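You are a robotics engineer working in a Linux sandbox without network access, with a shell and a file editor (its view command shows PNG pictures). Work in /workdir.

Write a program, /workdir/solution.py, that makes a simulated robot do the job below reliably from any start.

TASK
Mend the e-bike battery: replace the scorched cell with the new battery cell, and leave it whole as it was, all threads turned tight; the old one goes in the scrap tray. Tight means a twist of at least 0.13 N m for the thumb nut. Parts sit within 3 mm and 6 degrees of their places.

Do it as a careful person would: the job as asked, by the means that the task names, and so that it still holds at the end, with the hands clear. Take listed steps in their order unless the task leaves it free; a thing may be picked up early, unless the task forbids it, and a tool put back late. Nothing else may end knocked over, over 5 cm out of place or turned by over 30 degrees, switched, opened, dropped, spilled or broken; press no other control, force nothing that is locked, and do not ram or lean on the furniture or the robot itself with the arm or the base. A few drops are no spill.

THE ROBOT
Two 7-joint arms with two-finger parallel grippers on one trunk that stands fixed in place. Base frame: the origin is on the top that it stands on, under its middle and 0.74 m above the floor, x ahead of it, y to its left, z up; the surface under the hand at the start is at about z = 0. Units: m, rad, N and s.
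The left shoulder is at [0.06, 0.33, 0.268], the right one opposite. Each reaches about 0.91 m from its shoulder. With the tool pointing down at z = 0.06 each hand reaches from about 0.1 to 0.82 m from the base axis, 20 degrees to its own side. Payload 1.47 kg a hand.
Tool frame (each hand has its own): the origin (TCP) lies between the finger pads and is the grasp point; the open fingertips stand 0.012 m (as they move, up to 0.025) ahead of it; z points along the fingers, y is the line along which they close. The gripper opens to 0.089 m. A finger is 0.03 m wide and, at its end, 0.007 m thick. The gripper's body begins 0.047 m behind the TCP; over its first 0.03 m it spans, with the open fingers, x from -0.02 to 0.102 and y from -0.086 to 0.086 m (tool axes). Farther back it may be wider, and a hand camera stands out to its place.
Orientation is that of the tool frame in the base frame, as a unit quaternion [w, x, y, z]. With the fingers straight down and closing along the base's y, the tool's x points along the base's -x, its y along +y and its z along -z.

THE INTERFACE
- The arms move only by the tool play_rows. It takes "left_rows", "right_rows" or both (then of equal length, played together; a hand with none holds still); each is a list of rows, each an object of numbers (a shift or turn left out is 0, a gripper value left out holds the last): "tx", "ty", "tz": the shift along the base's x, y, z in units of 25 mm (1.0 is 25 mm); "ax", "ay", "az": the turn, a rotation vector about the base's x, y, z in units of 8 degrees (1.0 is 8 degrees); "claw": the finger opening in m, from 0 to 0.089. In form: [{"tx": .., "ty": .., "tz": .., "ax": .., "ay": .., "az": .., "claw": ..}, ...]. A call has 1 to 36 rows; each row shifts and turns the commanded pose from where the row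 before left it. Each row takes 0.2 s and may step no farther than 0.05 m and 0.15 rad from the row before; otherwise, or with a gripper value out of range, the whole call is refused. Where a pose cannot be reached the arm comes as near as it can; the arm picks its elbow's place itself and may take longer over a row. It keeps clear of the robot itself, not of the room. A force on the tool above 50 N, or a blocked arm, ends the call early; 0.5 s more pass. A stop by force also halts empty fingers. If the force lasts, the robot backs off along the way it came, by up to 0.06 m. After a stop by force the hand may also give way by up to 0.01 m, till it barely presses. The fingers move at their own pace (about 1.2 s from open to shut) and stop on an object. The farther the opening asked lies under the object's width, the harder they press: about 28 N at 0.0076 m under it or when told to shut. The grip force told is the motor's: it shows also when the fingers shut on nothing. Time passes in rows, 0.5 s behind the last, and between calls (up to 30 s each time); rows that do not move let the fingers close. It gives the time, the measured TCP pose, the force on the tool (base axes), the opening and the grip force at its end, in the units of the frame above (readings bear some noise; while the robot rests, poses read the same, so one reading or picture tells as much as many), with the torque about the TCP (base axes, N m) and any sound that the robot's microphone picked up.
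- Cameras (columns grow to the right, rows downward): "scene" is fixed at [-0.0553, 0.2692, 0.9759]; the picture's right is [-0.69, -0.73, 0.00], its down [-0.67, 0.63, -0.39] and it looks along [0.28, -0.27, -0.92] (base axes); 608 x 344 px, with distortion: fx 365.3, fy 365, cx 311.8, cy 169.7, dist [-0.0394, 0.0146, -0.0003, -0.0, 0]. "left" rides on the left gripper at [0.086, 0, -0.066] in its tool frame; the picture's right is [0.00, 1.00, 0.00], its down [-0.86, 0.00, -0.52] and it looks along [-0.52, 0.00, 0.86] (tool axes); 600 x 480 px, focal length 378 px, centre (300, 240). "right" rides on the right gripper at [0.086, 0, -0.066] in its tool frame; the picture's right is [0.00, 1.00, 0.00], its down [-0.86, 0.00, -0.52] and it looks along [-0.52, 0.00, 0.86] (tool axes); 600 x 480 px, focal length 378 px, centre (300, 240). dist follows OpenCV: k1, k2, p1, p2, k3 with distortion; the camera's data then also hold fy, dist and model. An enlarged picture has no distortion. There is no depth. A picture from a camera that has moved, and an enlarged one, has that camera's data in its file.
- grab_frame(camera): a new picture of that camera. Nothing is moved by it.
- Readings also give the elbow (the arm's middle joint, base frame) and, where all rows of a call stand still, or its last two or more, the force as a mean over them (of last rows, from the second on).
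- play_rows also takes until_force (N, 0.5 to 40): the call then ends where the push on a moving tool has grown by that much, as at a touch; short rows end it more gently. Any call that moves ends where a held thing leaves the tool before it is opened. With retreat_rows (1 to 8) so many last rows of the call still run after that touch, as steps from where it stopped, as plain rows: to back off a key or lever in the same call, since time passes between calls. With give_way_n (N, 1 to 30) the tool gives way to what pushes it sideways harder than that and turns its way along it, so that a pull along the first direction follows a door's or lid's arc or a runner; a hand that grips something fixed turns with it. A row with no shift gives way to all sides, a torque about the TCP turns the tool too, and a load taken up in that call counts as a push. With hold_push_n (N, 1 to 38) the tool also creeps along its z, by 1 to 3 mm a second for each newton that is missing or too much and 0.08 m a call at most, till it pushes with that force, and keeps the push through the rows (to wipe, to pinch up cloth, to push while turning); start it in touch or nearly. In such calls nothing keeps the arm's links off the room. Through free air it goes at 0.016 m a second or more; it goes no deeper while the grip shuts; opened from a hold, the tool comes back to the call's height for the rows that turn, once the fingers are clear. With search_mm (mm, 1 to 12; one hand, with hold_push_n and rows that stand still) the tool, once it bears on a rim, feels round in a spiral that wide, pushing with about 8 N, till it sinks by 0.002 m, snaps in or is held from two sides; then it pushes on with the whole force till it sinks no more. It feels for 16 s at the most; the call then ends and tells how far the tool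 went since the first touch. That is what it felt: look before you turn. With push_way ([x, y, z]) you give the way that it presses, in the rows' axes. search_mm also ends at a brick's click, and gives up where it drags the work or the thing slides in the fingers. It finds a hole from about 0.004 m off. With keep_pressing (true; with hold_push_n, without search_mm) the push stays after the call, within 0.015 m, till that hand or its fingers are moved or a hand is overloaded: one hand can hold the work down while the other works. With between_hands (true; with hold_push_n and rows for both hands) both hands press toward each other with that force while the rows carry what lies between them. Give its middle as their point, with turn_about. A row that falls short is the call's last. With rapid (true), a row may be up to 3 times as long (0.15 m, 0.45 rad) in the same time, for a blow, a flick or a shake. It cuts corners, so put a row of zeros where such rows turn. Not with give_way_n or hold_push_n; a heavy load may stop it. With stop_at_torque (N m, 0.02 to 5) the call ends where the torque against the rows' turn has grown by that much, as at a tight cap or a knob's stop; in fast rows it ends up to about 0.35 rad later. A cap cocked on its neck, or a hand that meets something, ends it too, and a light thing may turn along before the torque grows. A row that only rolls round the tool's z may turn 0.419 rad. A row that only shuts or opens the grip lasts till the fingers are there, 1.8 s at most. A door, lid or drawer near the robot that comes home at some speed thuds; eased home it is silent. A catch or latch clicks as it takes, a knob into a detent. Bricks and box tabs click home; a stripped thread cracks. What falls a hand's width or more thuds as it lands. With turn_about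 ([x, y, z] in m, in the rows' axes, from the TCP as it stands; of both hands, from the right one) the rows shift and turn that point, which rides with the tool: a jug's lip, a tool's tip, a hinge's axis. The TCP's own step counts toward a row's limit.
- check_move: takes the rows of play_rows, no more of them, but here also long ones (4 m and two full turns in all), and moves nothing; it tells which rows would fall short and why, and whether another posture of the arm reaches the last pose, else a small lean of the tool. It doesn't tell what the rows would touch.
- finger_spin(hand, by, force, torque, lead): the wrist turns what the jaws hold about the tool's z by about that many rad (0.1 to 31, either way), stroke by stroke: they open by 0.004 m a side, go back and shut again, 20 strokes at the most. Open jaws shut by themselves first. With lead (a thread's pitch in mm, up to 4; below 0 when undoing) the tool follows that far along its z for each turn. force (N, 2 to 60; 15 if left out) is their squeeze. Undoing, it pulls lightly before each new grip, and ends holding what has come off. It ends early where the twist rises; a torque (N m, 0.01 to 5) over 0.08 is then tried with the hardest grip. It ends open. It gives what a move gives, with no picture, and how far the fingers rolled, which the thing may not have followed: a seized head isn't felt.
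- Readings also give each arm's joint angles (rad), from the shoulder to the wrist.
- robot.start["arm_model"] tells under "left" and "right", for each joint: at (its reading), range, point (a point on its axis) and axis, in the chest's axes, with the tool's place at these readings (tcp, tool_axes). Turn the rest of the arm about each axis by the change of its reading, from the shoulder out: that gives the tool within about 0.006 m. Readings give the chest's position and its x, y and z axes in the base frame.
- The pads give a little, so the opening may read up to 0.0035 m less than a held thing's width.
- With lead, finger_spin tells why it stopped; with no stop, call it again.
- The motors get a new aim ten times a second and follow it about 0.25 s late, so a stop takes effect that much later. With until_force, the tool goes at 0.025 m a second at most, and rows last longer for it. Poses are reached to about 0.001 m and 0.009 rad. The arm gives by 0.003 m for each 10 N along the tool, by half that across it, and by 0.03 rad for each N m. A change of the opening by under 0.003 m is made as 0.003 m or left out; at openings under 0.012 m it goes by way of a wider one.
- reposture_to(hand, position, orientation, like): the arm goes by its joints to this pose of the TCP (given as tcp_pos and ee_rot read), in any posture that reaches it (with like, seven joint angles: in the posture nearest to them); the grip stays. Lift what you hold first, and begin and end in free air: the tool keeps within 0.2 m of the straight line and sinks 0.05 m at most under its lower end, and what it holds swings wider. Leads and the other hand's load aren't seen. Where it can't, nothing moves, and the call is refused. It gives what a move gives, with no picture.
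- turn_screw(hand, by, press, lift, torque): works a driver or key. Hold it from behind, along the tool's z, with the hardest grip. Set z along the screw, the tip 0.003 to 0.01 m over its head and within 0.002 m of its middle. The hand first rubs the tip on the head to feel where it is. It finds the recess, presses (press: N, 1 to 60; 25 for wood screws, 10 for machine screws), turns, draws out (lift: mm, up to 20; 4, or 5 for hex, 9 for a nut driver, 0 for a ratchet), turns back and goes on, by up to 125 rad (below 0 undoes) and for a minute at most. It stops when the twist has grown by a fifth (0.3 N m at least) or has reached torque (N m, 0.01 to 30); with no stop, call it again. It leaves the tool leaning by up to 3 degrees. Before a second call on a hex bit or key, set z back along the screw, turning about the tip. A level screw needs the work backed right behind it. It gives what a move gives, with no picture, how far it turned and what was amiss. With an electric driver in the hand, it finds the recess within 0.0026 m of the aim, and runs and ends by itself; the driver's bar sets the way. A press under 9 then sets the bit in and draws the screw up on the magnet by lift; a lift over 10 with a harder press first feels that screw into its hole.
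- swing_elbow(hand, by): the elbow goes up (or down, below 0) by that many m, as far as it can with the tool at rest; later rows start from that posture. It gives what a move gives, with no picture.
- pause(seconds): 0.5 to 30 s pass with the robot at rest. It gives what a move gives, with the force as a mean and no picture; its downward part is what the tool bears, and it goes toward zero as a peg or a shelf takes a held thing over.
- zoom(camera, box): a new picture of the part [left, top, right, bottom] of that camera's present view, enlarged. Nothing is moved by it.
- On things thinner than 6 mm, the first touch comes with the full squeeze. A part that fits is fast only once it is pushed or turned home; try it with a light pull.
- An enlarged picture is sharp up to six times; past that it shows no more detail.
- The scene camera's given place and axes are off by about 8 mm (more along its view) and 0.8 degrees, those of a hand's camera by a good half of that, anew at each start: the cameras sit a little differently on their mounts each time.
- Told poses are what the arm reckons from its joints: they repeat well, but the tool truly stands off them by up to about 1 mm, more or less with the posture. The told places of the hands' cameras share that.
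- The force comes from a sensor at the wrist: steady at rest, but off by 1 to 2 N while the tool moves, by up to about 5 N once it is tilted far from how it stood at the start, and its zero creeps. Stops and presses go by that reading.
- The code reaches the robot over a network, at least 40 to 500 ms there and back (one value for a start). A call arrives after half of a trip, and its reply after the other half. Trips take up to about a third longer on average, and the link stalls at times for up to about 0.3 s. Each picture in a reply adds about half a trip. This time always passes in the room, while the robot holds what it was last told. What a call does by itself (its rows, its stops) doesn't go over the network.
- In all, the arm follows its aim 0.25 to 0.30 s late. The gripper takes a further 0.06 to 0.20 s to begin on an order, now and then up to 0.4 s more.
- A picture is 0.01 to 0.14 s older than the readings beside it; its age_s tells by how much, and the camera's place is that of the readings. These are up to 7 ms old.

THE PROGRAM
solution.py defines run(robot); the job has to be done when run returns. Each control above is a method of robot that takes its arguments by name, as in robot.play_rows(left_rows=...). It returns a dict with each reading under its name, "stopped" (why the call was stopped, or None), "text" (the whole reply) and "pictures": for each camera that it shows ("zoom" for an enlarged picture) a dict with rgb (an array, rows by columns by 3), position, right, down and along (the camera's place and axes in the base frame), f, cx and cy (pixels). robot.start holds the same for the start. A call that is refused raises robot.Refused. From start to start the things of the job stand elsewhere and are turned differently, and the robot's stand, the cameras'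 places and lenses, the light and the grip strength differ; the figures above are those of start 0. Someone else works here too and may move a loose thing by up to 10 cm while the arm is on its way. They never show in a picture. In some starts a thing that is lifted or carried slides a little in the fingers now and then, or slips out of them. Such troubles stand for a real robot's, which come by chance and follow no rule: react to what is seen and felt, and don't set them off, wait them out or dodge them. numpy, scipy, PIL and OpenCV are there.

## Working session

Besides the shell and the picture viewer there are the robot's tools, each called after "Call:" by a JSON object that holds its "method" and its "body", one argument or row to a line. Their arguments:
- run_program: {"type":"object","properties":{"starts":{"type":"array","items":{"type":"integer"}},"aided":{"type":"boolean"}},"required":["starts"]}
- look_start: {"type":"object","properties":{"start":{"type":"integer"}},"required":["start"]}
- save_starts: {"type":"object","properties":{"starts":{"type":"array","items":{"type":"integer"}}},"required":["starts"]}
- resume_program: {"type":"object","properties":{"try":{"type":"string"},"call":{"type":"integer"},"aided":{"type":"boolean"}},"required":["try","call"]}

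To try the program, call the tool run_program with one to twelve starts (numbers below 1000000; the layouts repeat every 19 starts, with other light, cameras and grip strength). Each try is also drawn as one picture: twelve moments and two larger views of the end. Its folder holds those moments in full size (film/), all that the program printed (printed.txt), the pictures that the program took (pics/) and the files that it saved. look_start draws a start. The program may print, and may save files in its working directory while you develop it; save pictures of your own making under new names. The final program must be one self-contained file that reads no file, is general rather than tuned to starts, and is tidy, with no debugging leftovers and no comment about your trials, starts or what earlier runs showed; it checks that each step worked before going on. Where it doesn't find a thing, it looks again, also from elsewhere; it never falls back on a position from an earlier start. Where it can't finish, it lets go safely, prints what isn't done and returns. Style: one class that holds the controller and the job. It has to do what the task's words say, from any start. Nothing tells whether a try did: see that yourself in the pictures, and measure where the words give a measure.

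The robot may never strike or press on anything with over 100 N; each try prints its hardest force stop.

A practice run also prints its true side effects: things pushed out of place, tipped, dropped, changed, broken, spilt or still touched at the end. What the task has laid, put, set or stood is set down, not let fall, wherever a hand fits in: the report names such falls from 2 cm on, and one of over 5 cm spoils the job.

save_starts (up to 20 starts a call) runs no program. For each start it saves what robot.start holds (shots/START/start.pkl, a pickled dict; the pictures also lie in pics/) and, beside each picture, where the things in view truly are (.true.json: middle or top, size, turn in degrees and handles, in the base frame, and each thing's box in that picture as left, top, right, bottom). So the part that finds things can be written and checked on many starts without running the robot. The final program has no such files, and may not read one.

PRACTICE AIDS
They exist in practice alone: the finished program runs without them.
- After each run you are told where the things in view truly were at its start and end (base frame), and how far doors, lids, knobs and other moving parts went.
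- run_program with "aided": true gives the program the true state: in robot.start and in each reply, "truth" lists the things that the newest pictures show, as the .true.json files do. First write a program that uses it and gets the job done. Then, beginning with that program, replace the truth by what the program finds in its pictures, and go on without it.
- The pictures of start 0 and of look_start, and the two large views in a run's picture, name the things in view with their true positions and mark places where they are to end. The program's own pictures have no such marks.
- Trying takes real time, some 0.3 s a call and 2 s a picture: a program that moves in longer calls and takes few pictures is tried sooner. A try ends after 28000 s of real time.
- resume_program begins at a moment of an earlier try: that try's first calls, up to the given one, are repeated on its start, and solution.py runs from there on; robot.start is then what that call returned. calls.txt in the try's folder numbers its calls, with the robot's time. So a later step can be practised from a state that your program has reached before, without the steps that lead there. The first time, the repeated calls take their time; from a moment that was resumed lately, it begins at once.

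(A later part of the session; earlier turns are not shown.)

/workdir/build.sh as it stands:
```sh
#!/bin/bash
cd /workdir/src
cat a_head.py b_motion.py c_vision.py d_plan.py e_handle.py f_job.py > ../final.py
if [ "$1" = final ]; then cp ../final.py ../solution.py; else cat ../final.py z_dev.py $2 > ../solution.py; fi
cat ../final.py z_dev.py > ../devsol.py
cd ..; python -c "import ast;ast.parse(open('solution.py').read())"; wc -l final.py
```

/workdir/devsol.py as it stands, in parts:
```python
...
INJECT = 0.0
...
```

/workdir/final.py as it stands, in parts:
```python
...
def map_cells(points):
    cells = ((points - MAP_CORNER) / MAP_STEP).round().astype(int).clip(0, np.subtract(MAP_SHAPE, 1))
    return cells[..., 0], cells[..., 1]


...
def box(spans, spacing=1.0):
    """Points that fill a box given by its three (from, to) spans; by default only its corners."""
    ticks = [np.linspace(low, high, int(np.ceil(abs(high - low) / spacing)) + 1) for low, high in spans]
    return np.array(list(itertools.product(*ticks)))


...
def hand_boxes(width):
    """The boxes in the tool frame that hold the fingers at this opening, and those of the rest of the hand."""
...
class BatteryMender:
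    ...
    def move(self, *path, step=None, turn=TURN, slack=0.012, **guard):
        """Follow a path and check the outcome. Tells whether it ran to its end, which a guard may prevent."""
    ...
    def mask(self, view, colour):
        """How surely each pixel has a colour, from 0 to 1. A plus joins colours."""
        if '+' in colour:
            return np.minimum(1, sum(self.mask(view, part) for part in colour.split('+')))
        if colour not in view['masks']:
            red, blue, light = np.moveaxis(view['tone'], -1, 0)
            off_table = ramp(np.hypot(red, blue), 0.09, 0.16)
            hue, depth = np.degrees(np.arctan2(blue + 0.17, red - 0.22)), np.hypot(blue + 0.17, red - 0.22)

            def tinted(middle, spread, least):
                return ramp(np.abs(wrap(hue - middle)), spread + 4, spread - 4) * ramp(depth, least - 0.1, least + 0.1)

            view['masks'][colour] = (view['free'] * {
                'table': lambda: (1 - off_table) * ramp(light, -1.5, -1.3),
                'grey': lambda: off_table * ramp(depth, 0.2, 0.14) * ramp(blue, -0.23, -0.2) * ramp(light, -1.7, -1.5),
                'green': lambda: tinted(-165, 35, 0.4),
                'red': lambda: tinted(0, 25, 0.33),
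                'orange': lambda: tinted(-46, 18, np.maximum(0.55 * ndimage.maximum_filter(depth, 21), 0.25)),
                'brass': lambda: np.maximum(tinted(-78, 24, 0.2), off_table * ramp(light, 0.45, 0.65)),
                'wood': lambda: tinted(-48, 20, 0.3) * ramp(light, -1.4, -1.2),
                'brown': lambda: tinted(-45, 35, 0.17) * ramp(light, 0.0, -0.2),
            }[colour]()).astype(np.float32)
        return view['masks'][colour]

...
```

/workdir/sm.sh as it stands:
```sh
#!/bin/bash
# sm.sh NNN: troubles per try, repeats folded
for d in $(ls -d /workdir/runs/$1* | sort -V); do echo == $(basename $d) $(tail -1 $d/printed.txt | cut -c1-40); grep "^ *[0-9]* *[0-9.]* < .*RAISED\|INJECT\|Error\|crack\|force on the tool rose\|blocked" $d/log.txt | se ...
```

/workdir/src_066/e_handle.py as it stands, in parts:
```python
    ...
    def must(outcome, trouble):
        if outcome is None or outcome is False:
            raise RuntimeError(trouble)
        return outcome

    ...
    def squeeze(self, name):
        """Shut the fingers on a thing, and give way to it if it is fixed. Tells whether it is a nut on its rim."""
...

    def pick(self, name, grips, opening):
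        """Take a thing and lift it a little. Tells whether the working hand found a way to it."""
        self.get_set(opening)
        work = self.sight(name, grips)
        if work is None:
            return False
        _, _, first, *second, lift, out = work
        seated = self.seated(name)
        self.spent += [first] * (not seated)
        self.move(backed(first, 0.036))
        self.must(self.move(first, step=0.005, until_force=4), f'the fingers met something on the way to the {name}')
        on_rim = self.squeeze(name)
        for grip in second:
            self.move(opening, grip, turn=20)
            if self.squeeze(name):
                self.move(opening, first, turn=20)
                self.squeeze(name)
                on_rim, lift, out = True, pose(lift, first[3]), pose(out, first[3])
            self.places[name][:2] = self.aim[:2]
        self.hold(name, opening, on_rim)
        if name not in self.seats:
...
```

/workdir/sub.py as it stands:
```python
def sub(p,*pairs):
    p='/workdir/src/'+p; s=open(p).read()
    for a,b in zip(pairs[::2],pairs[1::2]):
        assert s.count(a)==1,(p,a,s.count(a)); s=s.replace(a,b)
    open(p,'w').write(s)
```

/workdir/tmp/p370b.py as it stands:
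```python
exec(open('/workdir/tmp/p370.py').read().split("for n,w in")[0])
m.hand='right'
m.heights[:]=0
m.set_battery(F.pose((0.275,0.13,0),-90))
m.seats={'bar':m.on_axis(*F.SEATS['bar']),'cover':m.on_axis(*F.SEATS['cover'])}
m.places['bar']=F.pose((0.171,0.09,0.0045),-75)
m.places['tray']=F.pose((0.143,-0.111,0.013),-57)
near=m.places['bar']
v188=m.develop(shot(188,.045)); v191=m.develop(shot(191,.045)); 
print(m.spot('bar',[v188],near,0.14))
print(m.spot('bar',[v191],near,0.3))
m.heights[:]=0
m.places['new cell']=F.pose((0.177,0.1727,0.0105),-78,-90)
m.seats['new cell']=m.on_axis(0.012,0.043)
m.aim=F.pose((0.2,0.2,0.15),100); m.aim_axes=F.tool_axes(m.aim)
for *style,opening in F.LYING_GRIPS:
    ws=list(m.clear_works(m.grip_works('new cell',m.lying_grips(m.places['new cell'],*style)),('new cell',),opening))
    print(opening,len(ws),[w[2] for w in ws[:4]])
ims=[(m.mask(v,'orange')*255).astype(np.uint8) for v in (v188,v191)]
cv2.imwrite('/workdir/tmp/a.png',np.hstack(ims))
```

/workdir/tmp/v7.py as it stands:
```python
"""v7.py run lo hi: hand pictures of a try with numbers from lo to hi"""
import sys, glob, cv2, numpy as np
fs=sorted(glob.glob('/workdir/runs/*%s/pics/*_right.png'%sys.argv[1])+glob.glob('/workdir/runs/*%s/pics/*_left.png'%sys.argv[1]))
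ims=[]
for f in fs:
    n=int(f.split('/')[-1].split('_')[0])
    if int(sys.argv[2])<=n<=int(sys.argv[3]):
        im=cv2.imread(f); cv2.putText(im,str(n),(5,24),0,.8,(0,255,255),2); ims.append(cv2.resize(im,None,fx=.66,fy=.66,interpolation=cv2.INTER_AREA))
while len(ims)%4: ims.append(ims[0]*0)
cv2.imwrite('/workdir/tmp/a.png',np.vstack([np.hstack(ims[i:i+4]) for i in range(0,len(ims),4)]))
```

View /workdir/tmp/a.png

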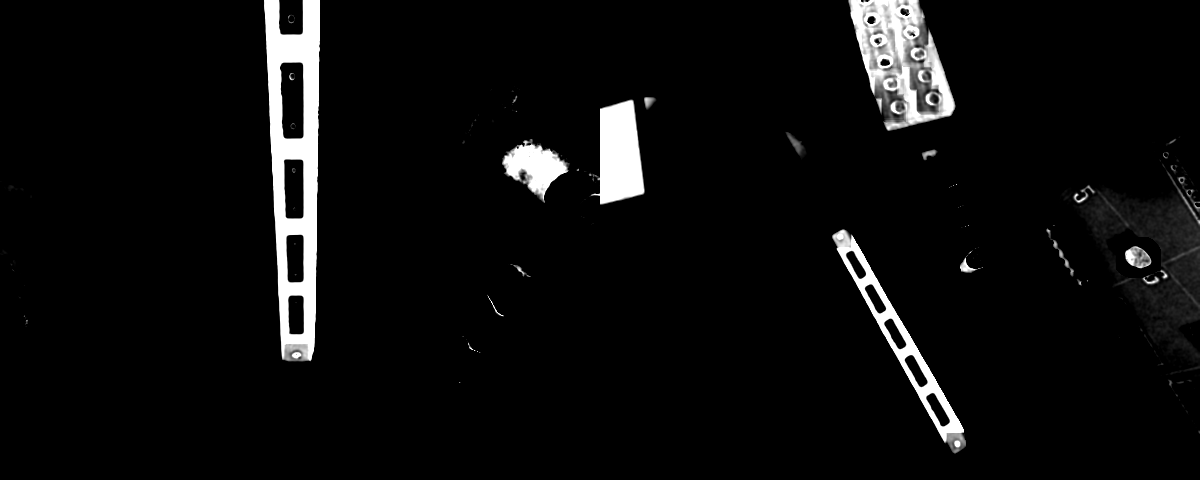

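```bash
cd /workdir && cat > tmp/e50.py <<'EOF'
from sub import sub
sub('e_handle.py',
"""        self.must(self.move(first, step=0.005, until_force=4), f'the fingers met something on the way to the {name}')
        on_rim = self.squeeze(name)
""",
"""        if not self.move(first, step=0.005, until_force=4):
            self.map_touch(opening)
            raise RuntimeError(f'the fingers met something on the way to the {name}')
        on_rim = self.squeeze(name)
""",
"""    def pick(self, name, grips, opening):
""",
"""    def map_touch(self, opening):
        \"\"\"Enter a flat thing in the map where the fingertips were stopped; a later sight of bare table clears it.\"\"\"
        tips = np.concatenate([box(spans, 0.004) for spans in hand_boxes(opening)[0][::4]])
        tips = tips @ self.aim_axes.T + self.aim[:3]
        if tips[:, 2].min() < 0.014:
            cells = map_cells(tips[tips[:, 2] < 0.02, :2])
            self.heights[cells] = np.maximum(self.heights[cells], 0.01)

    def pick(self, name, grips, opening):
""")
EOF
PYTHONPATH=. python tmp/e50.py && ./build.sh
```

```text
1656 final.py
```

Call:
{"method": "run_program", "body": {
  "starts": [370],
  "aided": true
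}}

```text
start 370: the program ran to its end; ended at 1533 s after 746 calls; force stops 0; side effects: none; picture: runs/067_start370/film.png
truly, at the start (base frame, m): battery cell middle [0.149, 0.305, 0.035], turned 153.0 degrees; battery cover middle [0.275, 0.13, 0.06], turned -90.0 degrees; pack scrap top [0.143, -0.111, 0.004], turned -57.0 degrees; cell block middle [0.275, 0.46, 0.011], turned -90.0 degrees; battery leaflet middle [0.485, 0.001, 0.133], turned -70.0 degrees
truly, at the end (base frame, m): 
Stopped because the fingers missed the bar. Not done: put the bar back on; put the second nut back on; put the first nut back on; put the cover back on
```

```bash
cd /workdir; ./sm.sh 067 | cut -c1-200; grep -n "RAISED\|END\|< spot bar\|> put_on\|> fit_new" runs/067_start370/log.txt | cut -c1-190 | head -90; uptime; nproc
```

```text
== 067_start370 Stopped because the fingers missed the b
250 the fingers met something on the way to the new cell x2; 391 the new cell cannot be brought to its place; 588 the bar does not go into its seat; 664 the fingers missed the bar x3
233: 139  346.4     < spot bar [<view 139>] [ 0.2751  0.1304  0.0823 -90.2283  0.  ] 0.14 = [[ 0.2754  0.1309  0.0823 -89.9694  0.  ], 0.9748] (0.7s)
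264: 156  365.8    < spot bar [<view 156>] [ 0.1706  0.091  0.0063 -75.459  0.  ] 0.14 = [None, 0] (1.1s)
287: 159  370.5    < spot bar [<view 159>] [ 0.1706  0.091  0.0063 -75.459  0.  ] 0.3 = [[ 0.2199 -0.0938  0.0043 -76.333  0.  ], 0.6522] (4.3s)
385: 190  420.1 > fit_new_cell
499: 250  495.7   < pick RAISED the fingers met something on the way to the new cell
500: 250  495.7  < fetch RAISED the fingers met something on the way to the new cell
501: 250  495.7 < fit_new_cell RAISED the fingers met something on the way to the new cell
509: 255  504.1 > fit_new_cell
587: 295  552.0   < pick RAISED the fingers met something on the way to the new cell
588: 295  552.0  < fetch RAISED the fingers met something on the way to the new cell
589: 295  552.0 < fit_new_cell RAISED the fingers met something on the way to the new cell
597: 300  562.5 > fit_new_cell
804: 391  704.0 < fit_new_cell RAISED the new cell cannot be brought to its place
814: 399  719.0 > fit_new_cell
868: 427  768.4 > put_on bar
885: 435  778.2     < spot bar [<view 435>] [ 0.2199 -0.0938  0.0043 -76.333  0.  ] 0.14 = [None, 0] (0.5s)
903: 438  782.5     < spot bar [<view 438>] [ 0.2199 -0.0938  0.0043 -76.333  0.  ] 0.3 = [[ 0.1062  0.275  0.0043 -73.1535  0.  ], 0.5833] (3.4s)
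921: 447  793.2     < spot bar [<view 447>] [ 0.1062  0.275  0.0043 -73.1535  0.  ] 0.14 = [None, 0] (0.5s)
942: 452  801.3     < spot bar [<view 452>] [ 0.1062  0.275  0.0043 -73.1535  0.  ] 0.3 = [[ 0.1895  0.0007  0.0043 -73.9015  0.  ], 0.4167] (3.8s)
961: 455  807.8     < spot bar [<view 452>, <view 455>] [ 0.1062  0.275  0.0043 -73.1535  0.  ] 0.3 = [[ 0.1896  0.0006  0.0043 -73.8236  0.  ], 0.2885] (5.3s)
978: 458  816.1     < spot bar [<view 455>, <view 458>] [ 0.1062  0.275  0.0043 -73.1535  0.  ] 0.3 = [[ 0.2388  0.5986  0.0043 -91.1535  0.  ], 0.3855] (4.2s)
990: 461  824.0     < spot bar [<view 458>, <view 461>] [ 0.1062  0.275  0.0043 -73.1535  0.  ] 0.8 = [[ 0.314  0.5015  0.0043 -89.168  0.  ], 0.1966] (11.6s)
1007: 464  838.3     < spot bar [<view 461>, <view 464>] [ 0.1062  0.275  0.0043 -73.1535  0.  ] 0.8 = [[ 0.1823  0.0237  0.0043 -74.5506  0.  ], 0.3742] (12.1s)
1026: 467  853.6     < spot bar [<view 464>, <view 467>] [ 0.1062  0.275  0.0043 -73.1535  0.  ] 0.8 = [[ 0.1367  0.1838  0.0043 -74.6953  0.  ], 0.5] (12.0s)
1040: 470  869.0     < spot bar [<view 467>, <view 470>] [ 0.1062  0.275  0.0043 -73.1535  0.  ] 0.8 = [[ 0.1347  0.1828  0.0043 -73.578  0.  ], 0.3333] (10.9s)
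1054: 473  883.3     < spot bar [<view 470>, <view 473>] [ 0.1062  0.275  0.0043 -73.1535  0.  ] 0.8 = [[ 0.137  0.1804  0.0043 -73.9142  0.  ], 0.5] (10.5s)
1064: 476  896.3     < spot bar [<view 473>, <view 476>] [ 0.1062  0.275  0.0043 -73.1535  0.  ] 0.8 = [None, 0] (10.0s)
1075: 479  909.1     < spot bar [<view 476>, <view 479>] [ 0.1062  0.275  0.0043 -73.1535  0.  ] 0.8 = [None, 0] (10.0s)
1091: 484  927.8     < spot bar [<view 479>, <view 484>] [ 0.1062  0.275  0.0043 -73.1535  0.  ] 0.8 = [[ 0.1617  0.0913  0.0043 -74.0282  0.  ], 0.5] (11.4s)
1105: 487  942.8     < spot bar [<view 484>, <view 487>] [ 0.1062  0.275  0.0043 -73.1535  0.  ] 0.8 = [[ 0.1614  0.0913  0.0043 -74.1421  0.  ], 0.4167] (11.8s)
1116: 490  957.3     < spot bar [<view 487>, <view 490>] [ 0.1062  0.275  0.0043 -73.1535  0.  ] 0.8 = [[ 0.1612  0.0913  0.0043 -74.0946  0.  ], 0.5625] (9.7s)
1127: 493  970.4     < spot bar [<view 490>, <view 493>] [ 0.1062  0.275  0.0043 -73.1535  0.  ] 0.8 = [[ 0.1613  0.0913  0.0043 -74.0485  0.  ], 0.4167] (8.7s)
1138: 496  982.0     < spot bar [<view 493>, <view 496>] [ 0.1062  0.275  0.0043 -73.1535  0.  ] 0.8 = [[-0.248  0.499  0.0043 0.1498 0.  ], 0.2793] (9.3s)
1149: 499  994.7     < spot bar [<view 496>, <view 499>] [ 0.1062  0.275  0.0043 -73.1535  0.  ] 0.8 = [[ 0.2557  0.125  0.0823 -74.6776  0.  ], 0.02778] (8.9s)
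1162: 505 1013.8     < spot bar [<view 505>] [ 0.1612  0.0913  0.0043 -74.0946  0.  ] 0.14 = [[ 0.1598  0.0918  0.0043 -73.542  0.  ], 0.1154] (0.8s)
1184: 508 1018.1     < spot bar [<view 508>] [ 0.1612  0.0913  0.0043 -74.0946  0.  ] 0.3 = [[ 0.1893  0.0007  0.0043 -73.8592  0.  ], 0.4167] (3.8s)
1204: 511 1025.3     < spot bar [<view 508>, <view 511>] [ 0.1612  0.0913  0.0043 -74.0946  0.  ] 0.3 = [[ 0.1178  0.2511  0.0043 -74.5988  0.  ], 0.3545] (5.1s)
1224: 514 1033.9     < spot bar [<view 511>, <view 514>] [ 0.1612  0.0913  0.0043 -74.0946  0.  ] 0.3 = [[ 0.2735  0.2969  0.0043 -75.0617  0.  ], 0.04167] (4.9s)
1240: 517 1041.5     < spot bar [<view 514>, <view 517>] [ 0.1612  0.0913  0.0043 -74.0946  0.  ] 0.8 = [[ 0.1683  0.0749  0.0043 -74.0304  0.  ], 0.4444] (11.1s)
1255: 520 1056.2     < spot bar [<view 517>, <view 520>] [ 0.1612  0.0913  0.0043 -74.0946  0.  ] 0.8 = [[ 0.1358  0.1834  0.0043 -74.0639  0.  ], 0.1389] (11.2s)
1269: 523 1070.6     < spot bar [<view 520>, <view 523>] [ 0.1612  0.0913  0.0043 -74.0946  0.  ] 0.8 = [[ 0.1365  0.1839  0.0043 -74.5413  0.  ], 0.4167] (11.2s)
1281: 526 1084.9     < spot bar [<view 523>, <view 526>] [ 0.1612  0.0913  0.0043 -74.0946  0.  ] 0.8 = [[ 0.3131  0.4993  0.0043 -90.3561  0.  ], 0.4033] (11.3s)
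1291: 529 1099.6     < spot bar [<view 526>, <view 529>] [ 0.1612  0.0913  0.0043 -74.0946  0.  ] 0.8 = [[ 0.1376  0.18   0.0043 -74.1228  0.  ], 0.5833] (11.0s)
1310: 541 1120.3     < spot bar [<view 541>] [ 0.1376  0.18   0.0043 -74.1228  0.  ] 0.14 = [None, 0] (0.8s)
1331: 546 1128.8     < spot bar [<view 546>] [ 0.1376  0.18   0.0043 -74.1228  0.  ] 0.3 = [[ 0.1894  0.0006  0.0043 -73.8803  0.  ], 0.4167] (3.5s)
1353: 549 1135.1     < spot bar [<view 546>, <view 549>] [ 0.1376  0.18   0.0043 -74.1228  0.  ] 0.3 = [[ 0.1897  0.0006  0.0043 -73.7419  0.  ], 0.3261] (6.0s)
1365: 552 1144.0     < spot bar [<view 549>, <view 552>] [ 0.1376  0.18   0.0043 -74.1228  0.  ] 0.3 = [[ 0.1299  0.2052  0.0043 -74.2463  0.  ], 0.3889] (4.3s)
1381: 555 1151.9     < spot bar [<view 552>, <view 555>] [ 0.1376  0.18   0.0043 -74.1228  0.  ] 0.8 = [[ 0.3134  0.5002  0.0043 -88.895  0.  ], 0.1983] (11.6s)
1394: 558 1166.3     < spot bar [<view 555>, <view 558>] [ 0.1376  0.18   0.0043 -74.1228  0.  ] 0.8 = [[ 0.1829  0.0234  0.0043 -74.1734  0.  ], 0.3762] (10.7s)
1408: 561 1180.2     < spot bar [<view 558>, <view 561>] [ 0.1376  0.18   0.0043 -74.1228  0.  ] 0.8 = [[ 0.1366  0.1839  0.0043 -74.5732  0.  ], 0.5] (11.4s)
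1442: 588 1241.0  < seat RAISED the bar does not go into its seat
1443: 588 1241.0 < put_on RAISED the bar does not go into its seat
1472: 595 1254.6    < spot bar [<view 595>] [ 0.1705  0.0893  0.0089 -76.6743  0.  ] 0.14 = [[ 0.1342  0.29   0.0043 -79.8447  0.  ], 0.4792] (1.9s)
1516: 598 1260.0    < spot bar [<view 598>] [ 0.1705  0.0893  0.0089 -76.6743  0.  ] 0.3 = [[ 0.15   0.2324  0.0043 -80.3824  0.  ], 0.6877] (7.3s)
1518: 598 1260.0 > put_on bar
1543: 611 1282.2     < spot bar [<view 611>] [ 0.15   0.2324  0.0043 -80.3824  0.  ] 0.14 = [[ 0.1726  0.0791  0.0043 -80.4722  0.  ], 0.5128] (1.0s)
1582: 616 1291.0     < spot bar [<view 616>] [ 0.15   0.2324  0.0043 -80.3824  0.  ] 0.3 = [[ 0.1542  0.223  0.0473 -80.8607 -12.2509], 0.681] (5.0s)
1616: 630 1308.8     < spot bar [<view 630>] [ 0.1542  0.223  0.0473 -80.8607 -12.2509] 0.14 = [[ 0.1665  0.131  0.0043 -82.1845  0.  ], 0.5352] (2.2s)
1670: 637 1319.5     < spot bar [<view 637>] [ 0.1542  0.223  0.0473 -80.8607 -12.2509] 0.3 = [[ 0.1559  0.2243  0.0043 -81.5511  0.  ], 0.6737] (7.4s)
1688: 644 1334.8     < spot bar [<view 644>] [ 0.1559  0.2243  0.0043 -81.5511  0.  ] 0.14 = [[ 0.1449  0.2924  0.0043 -81.6997  0.  ], 0.4167] (1.2s)
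1733: 652 1344.8     < spot bar [<view 652>] [ 0.1559  0.2243  0.0043 -81.5511  0.  ] 0.3 = [[ 0.1641  0.1818  0.0043 -81.8177  0.  ], 0.6346] (6.4s)
1744: 655 1354.7     < spot bar [<view 655>] [ 0.1641  0.1818  0.0043 -81.8177  0.  ] 0.14 = [[ 0.1615  0.1822  0.0161 -81.6689  5.1903], 0.8417] (0.9s)
1763: 658 1357.8     < spot bar [<view 658>] [ 0.1615  0.1822  0.0161 -81.6689  5.1903] 0.14 = [[ 0.1615  0.1819  0.0184 -81.6517  6.1399], 0.85] (1.9s)
1770: 664 1367.0   < pick RAISED the fingers missed the bar
1771: 664 1367.0  < fetch RAISED the fingers missed the bar
1772: 664 1367.0 < put_on RAISED the fingers missed the bar
1781: 671 1377.7 > put_on bar
1817: 681 1389.2     < spot bar [<view 681>] [ 0.1615  0.1819  0.0184 -81.6517  6.1399] 0.14 = [[ 0.1613  0.1782  0.0119 -81.6503 -4.0998], 0.1962] (2.9s)
1872: 689 1400.7     < spot bar [<view 689>] [ 0.1615  0.1819  0.0184 -81.6517  6.1399] 0.3 = [[ 0.1504  0.2772  0.0043 -81.7507  0.  ], 0.4167] (7.6s)
1922: 692 1411.0     < spot bar [<view 689>, <view 692>] [ 0.1615  0.1819  0.0184 -81.6517  6.1399] 0.3 = [[ 0.1613  0.2011  0.0042 -81.689  0.  ], 0.3555] (10.7s)
1965: 695 1424.6     < spot bar [<view 692>, <view 695>] [ 0.1615  0.1819  0.0184 -81.6517  6.1399] 0.3 = [[ 0.1538  0.2498  0.0043 -81.9132  0.  ], 0.4592] (9.6s)
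1990: 698 1437.8     < spot bar [<view 695>, <view 698>] [ 0.1615  0.1819  0.0184 -81.6517  6.1399] 0.8 = [[ 0.1641  0.181  0.0043 -82.2084  0.  ], 0.3571] (15.7s)
2025: 701 1456.3     < spot bar [<view 698>, <view 701>] [ 0.1615  0.1819  0.0184 -81.6517  6.1399] 0.8 = [[ 0.1648  0.1807  0.0043 -81.7704  0.  ], 0.625] (16.9s)
2039: 704 1479.0     < spot bar [<view 704>] [ 0.1648  0.1807  0.0043 -81.7704  0.  ] 0.14 = [[ 0.1615  0.1786  0.0116 -81.5893 -3.6601], 0.5423] (1.1s)
2068: 709 1483.3     < spot bar [<view 709>] [ 0.1615  0.1786  0.0116 -81.5893 -3.6601] 0.14 = [[ 0.1614  0.1783  0.0124 -81.7345 -4.1876], 0.8148] (2.7s)
2075: 715 1492.9   < pick RAISED the fingers missed the bar
2076: 715 1492.9  < fetch RAISED the fingers missed the bar
2077: 715 1492.9 < put_on RAISED the fingers missed the bar
2086: 722 1503.0 > put_on bar
2128: 737 1515.3     < spot bar [<view 737>] [ 0.1614  0.1783  0.0124 -81.7345 -4.1876] 0.14 = [[ 0.1614  0.1787  0.0083 -81.6699 -2.5489], 0.8212] (2.4s)
2135: 743 1524.7   < pick RAISED the fingers missed the bar
2136: 743 1524.7  < fetch RAISED the fingers missed the bar
2137: 743 1524.7 < put_on RAISED the fingers missed the bar
2143: 746 1532.7 END real 1490 s lens [ 0.0032 0.0005 -0.0004 -0.0002 0.0023 0.0049]
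 20:23:32 up 21:54,  0 users,  load average: 0.18, 0.38, 0.54
2
```

```bash
cd /workdir && cat > tmp/e51.py <<'EOF'
from sub import sub
sub('c_vision.py',
"""                'orange': lambda: tinted(-46, 18, np.maximum(0.55 * ndimage.maximum_filter(depth, 21), 0.25)),
""",
"""                'orange': lambda: tinted(-46, 18, half_of_deepest() if self.held else 0.4),
""",
"""            view['masks'][colour] = (view['free'] * {
""",
"""            def half_of_deepest():
                \"\"\"A bound that holds up against glare and against the bar's plates mirroring something brown.\"\"\"
                return np.maximum(0.55 * ndimage.maximum_filter(depth, 21), 0.25)

            view['masks'][colour] = (view['free'] * {
""")
EOF
PYTHONPATH=. python tmp/e51.py && ./build.sh && python tmp/p370b.py | head -3 && python tmp/p370.py | grep -v cell; timeout 200 python mock.py q 9 2>&1 | tail -2; awk 'length > 120' final.py | wc -l; ./lg.sh 067_start370 300 400 150 | grep -v "approach\|fit\b\|check:" | head -70
```

```text
1660 final.py
[ 0.0032  0.0005 -0.0004 -0.0002  0.0023  0.0049]
(array([  0.1707,   0.0906,   0.0043, -74.6811,   0.    ]), np.float64(0.9808917197452229))
(array([  0.1731,   0.0916,   0.0043, -74.9799,   0.    ]), np.float64(0.9800362976406534))
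[ 0.0032  0.0005 -0.0004 -0.0002  0.0023  0.0049]
180 (array([  0.2936,   0.0911,   0.0043, -89.9071,   0.    ]), np.float64(0.24770642201834864))
188 (array([  0.1707,   0.0906,   0.0043, -74.6811,   0.    ]), np.float64(0.9808917197452229))
191 (array([  0.1731,   0.0916,   0.0043, -75.0032,   0.    ]), np.float64(0.9797047970479705))
214 None
224 None
243 (array([  0.1742,   0.0905,   0.0043, -73.3685,   0.    ]), np.float64(0.5072463768115942))
246 (array([  0.1668,   0.0885,   0.0043, -76.6094,   0.    ]), np.float64(0.43333333333333335))
261 (array([  0.171 ,   0.0904,   0.0043, -74.6671,   0.    ]), np.float64(0.8105263157894737))
266 (array([  0.1711,   0.0901,   0.0043, -74.6866,   0.    ]), np.float64(0.8478260869565217))
269 (array([  0.1706,   0.0898,   0.0043, -74.7205,   0.    ]), np.float64(0.6666666666666666))
284 (array([  0.1708,   0.0909,   0.0043, -74.6369,   0.    ]), np.float64(0.9568480300187617))
324 (array([  0.1703,   0.0904,   0.0043, -74.7259,   0.    ]), np.float64(0.9375))
403 (array([  0.1699,   0.0918,   0.0043, -74.5434,   0.    ]), np.float64(0.9834983498349835))
layout 9 The battery is mended.
    [('r', [0.164, 0.307, 0.068, -172.957, -30.0]), ('r', [0.11, 0.09, 0.07, -51.789, 0.0])] 6s
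0
 300 562.5 > fit_new_cell
 300 562.5 > fetch new cell 0
 300 562.5 > pick new cell ~ 0.032
 301 563.5 < pick = False 
 301 563.5 > pick new cell ~ 0.032
 312 575.8 TRUTH contact rail [0.16, 0.091, 0.005] -74.0 0
 312 575.8 < spot new cell [<view 312>] [0.1193 0.0803 0.0105 -225.6498 -90.] 0.14 = [[0.1187 0.0791 0.0105 -226.4539 -90.], 0.9196] (0.5s)
 320 584.9 > put_aside
 320 584.9 > put ~
 320 584.9 < put = False (0.9s)
 320 584.9 > put ~
 328 608.0 play 14 {'until_force': 3.0} aim [0.6459 -0.2542 0.015 -134.9467 15.] at [0.6467, -0.2544, 0.0333] w 0.0205 g 28.3 F [-0.6, -0.4, 0.4] J [-
 328 608.0 < touch_down [0.6459 -0.2542 0.033 -134.9467 15.] = 0.0002722 
 331 610.7 TRUTH thumb nut [0.609, -0.33, 0.007] -51.0 0
 331 610.7 < spot new cell [<view 331>] [0.6609 -0.2403 0.0108 -135.0457 -90.] 0.14 = [[0.6614 -0.2407 0.0105 -135.3576 -90.], 0.9732] 
 331 610.7 > fetch new cell 0
 331 610.7 > pick new cell ~ 0.032
 332 612.4 < pick = False 
 332 612.4 > pick new cell ~ 0.032
 336 621.2 < spot new cell [<view 336>] [0.6614 -0.2407 0.0105 -135.3576 -90.] 0.14 = [[0.6602 -0.2413 0.0105 -135.292 -90.], 0.8482] (0.5s)
 344 632.1 > put_aside
 344 632.1 > put ~
 344 632.1 < put = False (1.1s)
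 344 632.1 > put ~
 348 640.7 play 14 {'until_force': 3.0} aim [0.65 -0.25 0.012 -239.9467 0.] at [0.6505, -0.2498, 0.0305] w 0.0205 g 27.7 F [0.2, -0.4, 0.1] J [0.2,0.7
 348 640.7 < touch_down [0.65 -0.25 0.03 -239.9467 0.] = 0.0005027 
 351 643.2 TRUTH thumb nut [0.52, -0.3, 0.007] -73.0 0
 351 643.2 TRUTH thumb nut [0.609, -0.33, 0.007] -51.0 0
 351 643.2 < spot new cell [<view 351>] [0.6505 -0.2498 0.011 -240.1006 90.] 0.14 = [[0.6508 -0.251 0.0105 -59.7196 -90.], 0.8571] (0.5s)
 351 643.2 > fetch new cell 0
 351 643.2 > pick new cell ~ 0.032
 352 644.9 < pick = False 
 352 644.9 > pick new cell ~ 0.032
 356 647.6 TRUTH thumb nut [0.52, -0.3, 0.007] -73.0 0
 356 647.6 TRUTH thumb nut [0.609, -0.33, 0.007] -51.0 0
 356 647.6 < spot new cell [<view 356>] [0.6508 -0.251 0.0105 -59.7196 -90.] 0.14 = [[0.6508 -0.2508 0.0105 -59.6111 -90.], 0.8571] 
 359 649.6 TRUTH thumb nut [0.52, -0.3, 0.007] -73.0 0
 359 649.6 TRUTH thumb nut [0.609, -0.33, 0.007] -51.0 0
 364 657.3 > put_aside
 364 657.3 > put ~
 368 667.5 play 14 {'until_force': 3.0} aim [0.6359 -0.2542 0.012 -134.9467 0.] at [0.6363, -0.2528, 0.0302] w 0.0205 g 28.1 F [-0.2, -0.6, 0.2] J [-0
 368 667.5 < touch_down [0.6359 -0.2542 0.03 -134.9467 0.] = 0.0002027 
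 371 670.0 < spot new cell [<view 371>] [0.6504 -0.2386 0.0108 -134.8227 90.] 0.14 = [[0.6512 -0.2384 0.0105 -314.9114 -90.], 0.8482] 
 371 670.0 > fetch new cell 0
 371 670.0 > pick new cell ~ 0.032
 375 680.0 < spot new cell [<view 375>] [0.6512 -0.2384 0.0105 -314.9114 -90.] 0.14 = [[0.651 -0.2391 0.0105 -315.4149 -90.], 0.7143] (0.5s)
 383 689.3 > put_aside
 383 689.3 > put ~
 388 701.6 play 14 {'until_force': 3.0} aim [0.5972 -0.2761 0.037 -164.9467 55.] at [0.597, -0.2763, 0.0542] w 0.0208 g 28.1 F [-0.7, -0.4, 0.1] J [-1
 388 701.6 < touch_down [0.5972 -0.2761 0.055 -164.9467 55.] = -0.0007992 
 391 704.0 < spot new cell [<view 391>] [0.6198 -0.2702 0.0343 -165.0953 0.] 0.14 = [[0.6236 -0.2712 0.035 -165.0953 0.], 0.8036] (0.6s)
 391 704.0 < fit_new_cell RAISED the new cell cannot be brought to its place
 391 704.0 > recover
 399 719.0 > fit_new_cell
 399 719.0 > fetch new cell 0
 399 719.0 > pick new cell ~ 0.042
```

```bash
cd /workdir && ./build.sh final && rm -rf src_068 && cp -r src src_068 && cp solution.py tmp/final_068.py && cmp solution.py final.py && grep -c "INJECT\|pickle\|open(" solution.py
```

```text
1660 final.py
0
```

Call:
{"method": "run_program", "body": {
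  "starts": [374,375,376,377,378,379,380,381,382,383,384,389]
}}

```text
start 374: the program ran to its end; ended at 2409 s after 790 calls; force stops 1, the hardest at 66 N; side effects: none; picture: runs/068_start374/film.png
truly, at the start (base frame, m): battery cover middle [0.225, 0.18, 0.06], turned -90.0 degrees; pack scrap top [0.209, -0.077, 0.004], turned -110.0 degrees; battery leaflet middle [0.485, 0.249, 0.133], turned -82.0 degrees; cell block middle [0.225, 0.51, 0.011], turned -90.0 degrees; scrap tray middle [0.209, -0.077, 0.013], turned -110.0 degrees
truly, at the end (base frame, m): 
Stopped because the cover does not stay in sight. Not done: put the cover back on

start 375: the program ran to its end; ended at 798 s after 353 calls; force stops 0; side effects: none; picture: runs/068_start375/film.png
truly, at the start (base frame, m): battery cell middle [0.154, 0.226, 0.035], turned -45.0 degrees; battery cover middle [0.275, 0.03, 0.06], turned -90.0 degrees; pack scrap top [0.376, 0.003, 0.004], turned 89.0 degrees; battery leaflet middle [0.581, -0.081, 0.133], turned -100.0 degrees; scrap tray middle [0.376, 0.003, 0.013], turned 89.0 degrees; cell block middle [0.275, 0.36, 0.011], turned -90.0 degrees
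truly, at the end (base frame, m): battery cell middle [0.275, 0.042, 0.043], turned -36.0 degrees; battery cover middle [0.275, 0.03, 0.06], turned -90.0 degrees; scorched cell middle [0.376, 0.004, 0.039], turned -134.0 degrees; pack scrap top [0.376, 0.003, 0.004], turned 89.0 degrees; battery leaflet middle [0.581, -0.081, 0.133], turned -100.0 degrees
The battery is mended.

start 376: the program ran to its end; ended at 791 s after 346 calls; force stops 0; side effects: none; picture: runs/068_start376/film.png
truly, at the start (base frame, m): battery cell middle [0.33, 0.149, 0.035], turned 93.0 degrees; battery cover middle [0.225, 0.08, 0.06], turned -90.0 degrees; pack scrap top [0.199, -0.169, 0.004], turned -90.0 degrees; battery leaflet middle [0.495, 0.021, 0.133], turned -78.0 degrees; scrap tray middle [0.199, -0.169, 0.013], turned -90.0 degrees
truly, at the end (base frame, m): battery cell middle [0.225, 0.092, 0.043], turned 33.0 degrees; battery cover middle [0.225, 0.08, 0.06], turned -90.0 degrees; scorched cell middle [0.199, -0.169, 0.039], turned -130.0 degrees; pack scrap top [0.199, -0.169, 0.004], turned -90.0 degrees; scrap tray middle [0.199, -0.169, 0.013], turned -90.0 degrees
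The battery is mended.

start 377: the program ran to its end; ended at 752 s after 366 calls; force stops 0; side effects: none; picture: runs/068_start377/film.png
truly, at the start (base frame, m): battery cell middle [0.178, 0.048, 0.035], turned 148.0 degrees; battery cover middle [0.275, 0.03, 0.06], turned -90.0 degrees; pack scrap top [0.157, -0.16, 0.004], turned -65.0 degrees; battery leaflet middle [0.52, 0.039, 0.133], turned -75.0 degrees; cell block middle [0.275, 0.36, 0.011], turned -90.0 degrees; scrap tray middle [0.157, -0.16, 0.013], turned -65.0 degrees
truly, at the end (base frame, m): battery cell middle [0.275, 0.042, 0.043], turned 120.0 degrees; battery cover middle [0.275, 0.03, 0.06], turned -90.0 degrees; scorched cell middle [0.155, -0.163, 0.039], turned -119.0 degrees; pack scrap top [0.157, -0.16, 0.004], turned -65.0 degrees
The battery is mended.

start 378: the program ran to its end; ended at 920 s after 423 calls; force stops 0; side effects: none; picture: runs/068_start378/film.png
truly, at the start (base frame, m): battery cell middle [0.188, 0.028, 0.035], turned 70.0 degrees; battery cover middle [0.275, 0.03, 0.06], turned -90.0 degrees; pack scrap top [0.159, -0.239, 0.004], turned -96.0 degrees; battery leaflet middle [0.583, -0.027, 0.133], turned -100.0 degrees; scrap tray middle [0.159, -0.239, 0.013], turned -96.0 degrees; cell block middle [0.275, 0.36, 0.011], turned -90.0 degrees
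truly, at the end (base frame, m): battery cell middle [0.275, 0.042, 0.043], turned 45.0 degrees; battery cover middle [0.275, 0.03, 0.06], turned -90.0 degrees; scorched cell middle [0.166, -0.233, 0.039], turned -130.0 degrees; pack scrap top [0.159, -0.239, 0.004], turned -96.0 degrees; scrap tray middle [0.159, -0.239, 0.013], turned -96.0 degrees
The battery is mended.

start 379: the program ran to its end; ended at 802 s after 371 calls; force stops 0; side effects: none; picture: runs/068_start379/film.png
truly, at the start (base frame, m): battery cell middle [0.232, 0.197, 0.035], turned 17.0 degrees; battery cover middle [0.175, 0.03, 0.06], turned -90.0 degrees; pack scrap top [0.299, -0.229, 0.004], turned -51.0 degrees; battery leaflet middle [0.505, 0.107, 0.133], turned -93.0 degrees; scrap tray middle [0.299, -0.229, 0.013], turned -51.0 degrees; cell block middle [0.175, 0.36, 0.011], turned -90.0 degrees
truly, at the end (base frame, m): battery cell middle [0.175, 0.042, 0.043], turned 20.0 degrees; battery cover middle [0.175, 0.03, 0.06], turned -90.0 degrees; scorched cell middle [0.299, -0.229, 0.039], turned -157.0 degrees; pack scrap top [0.299, -0.229, 0.004], turned -51.0 degrees; scrap tray middle [0.299, -0.229, 0.013], turned -51.0 degrees
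The battery is mended.

start 380: the program ran to its end; ended at 853 s after 384 calls; force stops 0; side effects: none; picture: runs/068_start380/film.png
truly, at the start (base frame, m): battery cell middle [0.003, 0.233, 0.035], turned -59.0 degrees; battery cover middle [0.225, 0.08, 0.06], turned -90.0 degrees; battery leaflet middle [0.472, 0.137, 0.133], turned -101.0 degrees; scrap tray middle [0.175, -0.213, 0.013], turned -69.0 degrees; cell block middle [0.225, 0.41, 0.011], turned -90.0 degrees
truly, at the end (base frame, m): battery cell middle [0.225, 0.092, 0.043], turned 157.0 degrees; battery cover middle [0.225, 0.08, 0.06], turned -90.0 degrees; scorched cell middle [0.173, -0.212, 0.039], turned -134.0 degrees; pack scrap top [0.175, -0.213, 0.004], turned -69.0 degrees; scrap tray middle [0.175, -0.213, 0.013], turned -69.0 degrees
The battery is mended.

start 381: the program ran to its end; ended at 718 s after 355 calls; force stops 0; side effects: none; picture: runs/068_start381/film.png
truly, at the start (base frame, m): battery cell middle [0.413, 0.312, 0.035], turned 170.0 degrees; battery cover middle [0.275, 0.03, 0.06], turned -90.0 degrees; pack scrap top [0.148, -0.179, 0.004], turned -97.0 degrees; battery leaflet middle [0.585, 0.021, 0.133], turned -100.0 degrees; cell block middle [0.275, 0.36, 0.011], turned -90.0 degrees; scrap tray middle [0.148, -0.179, 0.013], turned -97.0 degrees
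truly, at the end (base frame, m): battery cell middle [0.274, 0.042, 0.043], turned 124.0 degrees; battery cover middle [0.275, 0.03, 0.06], turned -90.0 degrees; scorched cell middle [0.149, -0.18, 0.039], turned -121.0 degrees; pack scrap top [0.148, -0.179, 0.004], turned -97.0 degrees
The battery is mended.

start 382: the program ran to its end; ended at 934 s after 452 calls; force stops 0; side effects: none; picture: runs/068_start382/film.png
truly, at the start (base frame, m): battery cell middle [0.12, -0.036, 0.035], turned -123.0 degrees; battery cover middle [0.275, 0.03, 0.06], turned -90.0 degrees; pack scrap top [0.164, -0.206, 0.004], turned -72.0 degrees; battery leaflet middle [0.512, -0.03, 0.133], turned -79.0 degrees; scrap tray middle [0.164, -0.206, 0.013], turned -72.0 degrees; cell block middle [0.275, 0.36, 0.011], turned -90.0 degrees
truly, at the end (base frame, m): battery cover middle [0.275, 0.03, 0.06], turned -90.0 degrees; scorched cell middle [0.162, -0.209, 0.039], turned 42.0 degrees; pack scrap top [0.164, -0.206, 0.004], turned -72.0 degrees; battery leaflet middle [0.512, -0.03, 0.133], turned -79.0 degrees; scrap tray middle [0.164, -0.206, 0.013], turned -72.0 degrees
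The battery is mended.

start 383: the program ran to its end; ended at 743 s after 362 calls; force stops 0; side effects: none; picture: runs/068_start383/film.png
truly, at the start (base frame, m): battery cell middle [0.136, 0.144, 0.035], turned -12.0 degrees; battery cover middle [0.275, 0.13, 0.06], turned -90.0 degrees; pack scrap top [0.337, -0.177, 0.004], turned -66.0 degrees; battery leaflet middle [0.462, 0.264, 0.133], turned -89.0 degrees; cell block middle [0.275, 0.46, 0.011], turned -90.0 degrees; scrap tray middle [0.337, -0.177, 0.013], turned -66.0 degrees
truly, at the end (base frame, m): battery cell middle [0.274, 0.142, 0.043], turned -56.0 degrees; battery cover middle [0.275, 0.13, 0.06], turned -90.0 degrees; scorched cell middle [0.336, -0.177, 0.039], turned -144.0 degrees; pack scrap top [0.337, -0.177, 0.004], turned -66.0 degrees; scrap tray middle [0.337, -0.177, 0.013], turned -66.0 degrees
The battery is mended.

start 384: the program ran to its end; ended at 759 s after 360 calls; force stops 0; side effects: none; picture: runs/068_start384/film.png
truly, at the start (base frame, m): battery cell middle [0.4, 0.373, 0.035], turned 24.0 degrees; battery cover middle [0.225, 0.18, 0.06], turned -90.0 degrees; pack scrap top [0.341, -0.077, 0.004], turned -94.0 degrees; battery leaflet middle [0.507, 0.091, 0.133], turned -92.0 degrees; scrap tray middle [0.341, -0.077, 0.013], turned -94.0 degrees; cell block middle [0.225, 0.51, 0.011], turned -90.0 degrees
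truly, at the end (base frame, m): battery cell middle [0.225, 0.192, 0.043], turned 78.0 degrees; battery cover middle [0.225, 0.18, 0.06], turned -90.0 degrees; scorched cell middle [0.341, -0.076, 0.039], turned -108.0 degrees; pack scrap top [0.341, -0.077, 0.004], turned -94.0 degrees
The battery is mended.

start 389: the program ran to its end; ended at 827 s after 421 calls; force stops 0; side effects: none; picture: runs/068_start389/film.png
truly, at the start (base frame, m): battery cell middle [0.149, 0.305, 0.035], turned 153.0 degrees; battery cover middle [0.275, 0.13, 0.06], turned -90.0 degrees; pack scrap top [0.143, -0.111, 0.004], turned -57.0 degrees; cell block middle [0.275, 0.46, 0.011], turned -90.0 degrees; battery leaflet middle [0.485, 0.001, 0.133], turned -70.0 degrees
truly, at the end (base frame, m): battery cell middle [0.275, 0.142, 0.043], turned -106.0 degrees; battery cover middle [0.275, 0.13, 0.06], turned -90.0 degrees; scorched cell middle [0.143, -0.111, 0.039], turned -110.0 degrees; pack scrap top [0.143, -0.111, 0.004], turned -57.0 degrees
The battery is mended.
```

View /workdir/runs/068_start374/film.png

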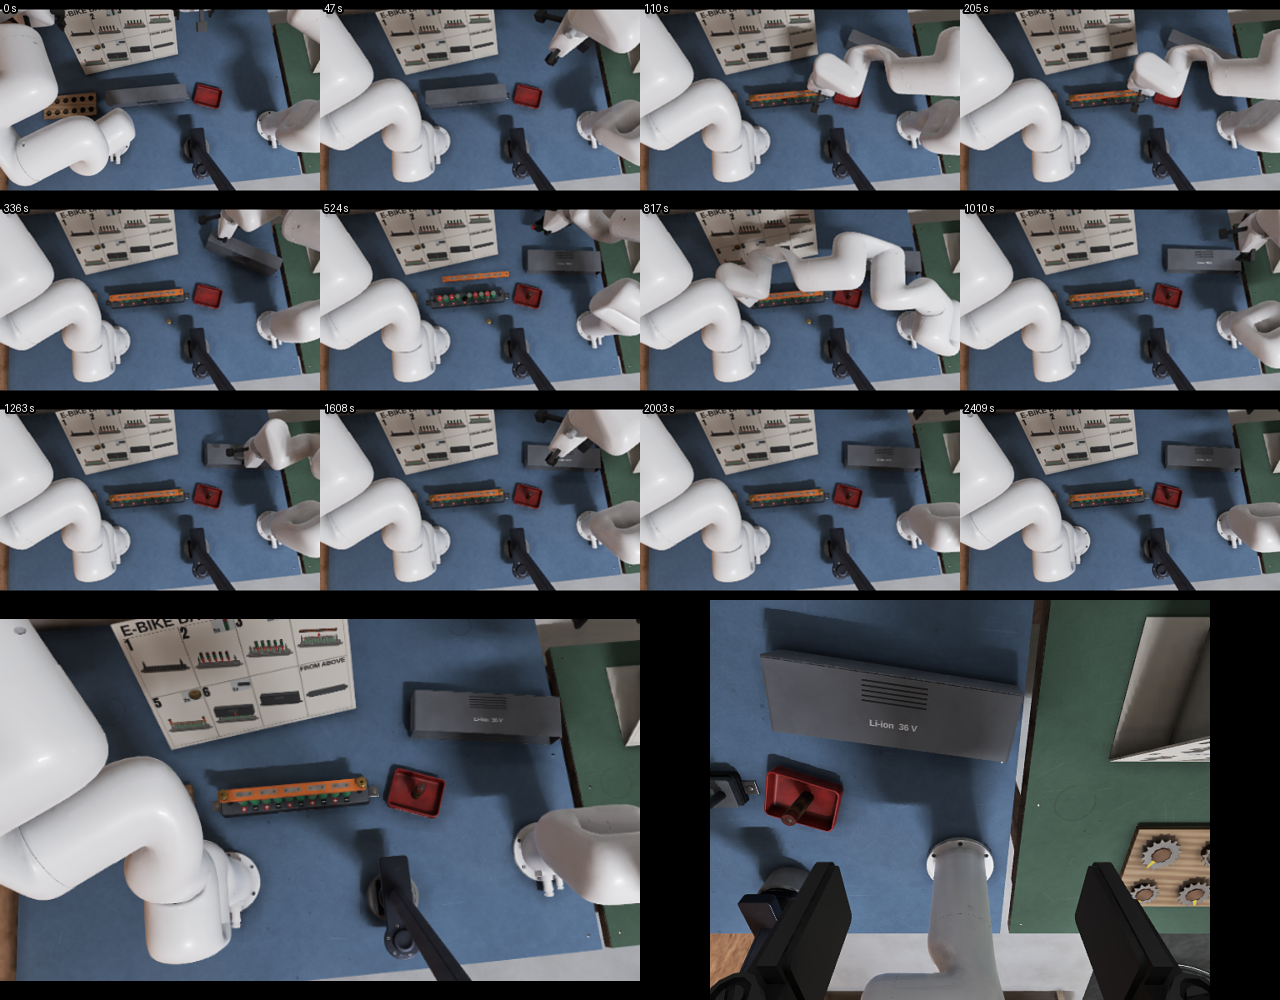

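```bash
cd /workdir; ls runs/068_start374/pics | grep png | cut -c1-5 | tr '\n' ' '; cat runs/068_start374/printed.txt; awk 'NF>4' runs/068_start374/calls.txt | cut -c1-200 | head; for d in runs/068_start*; do stat -c '%y %n' $d/film.png | cut -c12-19,36-; done
```

```text
000_l 000_r 000_s 009_l 011_l 014_l 016_l 019_l 026_r 029_r 031_r 033_r 036_r 038_r 041_r 046_r 050_r 055_r 057_r 068_r 073_r 078_r 082_r 117_r 121_r 126_r 130_r 172_r 177_r 180_r 184_r 186_r 195_r 198_r 202_r 210_r 212_r 217_r 227_r 228_r 239_l 242_l 255_l 270_r 273_r 294_r 307_r 310_r 321_r 330_r 333_r 344_r 356_r 361_r 364_r 372_r 380_r 383_r 392_r 399_r 442_r 445_r 453_r 456_r 497_r 500_r 503_r 518_r 522_r 525_r 528_r 531_r 534_r 538_r 541_r 545_r 548_r 552_r 555_r 560_r 576_r 579_r 582_r 585_r 588_r 591_r 595_r 598_r 601_r 616_r 619_r 622_r 625_r 629_r 632_r 635_r 638_r 641_r 644_r 648_r 651_r 654_r 658_r 661_r 664_r 668_r 673_l 679_r 683_r 692_r 695_r 698_r 701_r 704_r 707_r 710_r 714_r 717_r 720_r 723_r 726_r 729_r 738_r 741_r 744_r 748_r 751_r 754_r 757_r 760_r 763_r 766_r 769_r 772_r 775_r 783_r 786_r 789_r 792_r 795_r 798_r 801_r 805_r 808_r 817_r 820_r 823_r 826_r 829_r 832_r 835_r 838_r 841_r 845_r 848_r 851_r 854_r Stopped because the cover does not stay in sight. Not done: put the cover back on
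00:00:00 runs/068_start374/film.png
00:00:00 runs/068_start375/film.png
00:00:00 runs/068_start376/film.png
00:00:00 runs/068_start377/film.png
00:00:00 runs/068_start378/film.png
00:00:00 runs/068_start379/film.png
00:00:00 runs/068_start380/film.png
00:00:00 runs/068_start381/film.png
00:00:00 runs/068_start382/film.png
00:00:00 runs/068_start383/film.png
00:00:00 runs/068_start384/film.png
00:00:00 runs/068_start389/film.png
```

```bash
cd /workdir && python tmp/v7.py 068_start374 68 180; sed -n '150,172p' runs/068_start374/calls.txt | tr '\n' ';'; ls runs/068_start374/film; python - <<'EOF'
import cv2,glob,numpy as np
fs=sorted(glob.glob('/workdir/runs/068_start374/film/*'))[2:6]
ims=[cv2.resize(cv2.imread(f),(792,448)) for f in fs]
a=cv2.imread('/workdir/tmp/a.png')
cv2.imwrite('/workdir/tmp/a.png',np.vstack([a,np.hstack(ims[:2]),np.hstack(ims[2:])]))
EOF
```

```text
150 363.9 s play_rows;151 364.2 s grab_frame;152 365.3 s play_rows;153 365.6 s grab_frame;154 367.7 s play_rows;155 368.7 s play_rows;156 369.1 s check_move;157 372.1 s play_rows;158 374.4 s play_rows;159 375.9 s play_rows;160 377.5 s play_rows;161 377.8 s grab_frame;162 379.4 s check_move;163 383.7 s play_rows;164 383.9 s grab_frame;165 385.8 s play_rows;166 386.1 s check_move;167 389.5 s play_rows;168 389.8 s grab_frame;169 392.5 s play_rows;170 392.8 s check_move;171 395.9 s play_rows;172 397.1 s play_rows;00_0s.png
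01_47s.png
02_110s.png
03_205s.png
04_336s.png
05_524s.png
06_817s.png
07_1010s.png
08_1263s.png
09_1608s.png
10_2003s.png
11_2409s.png
```

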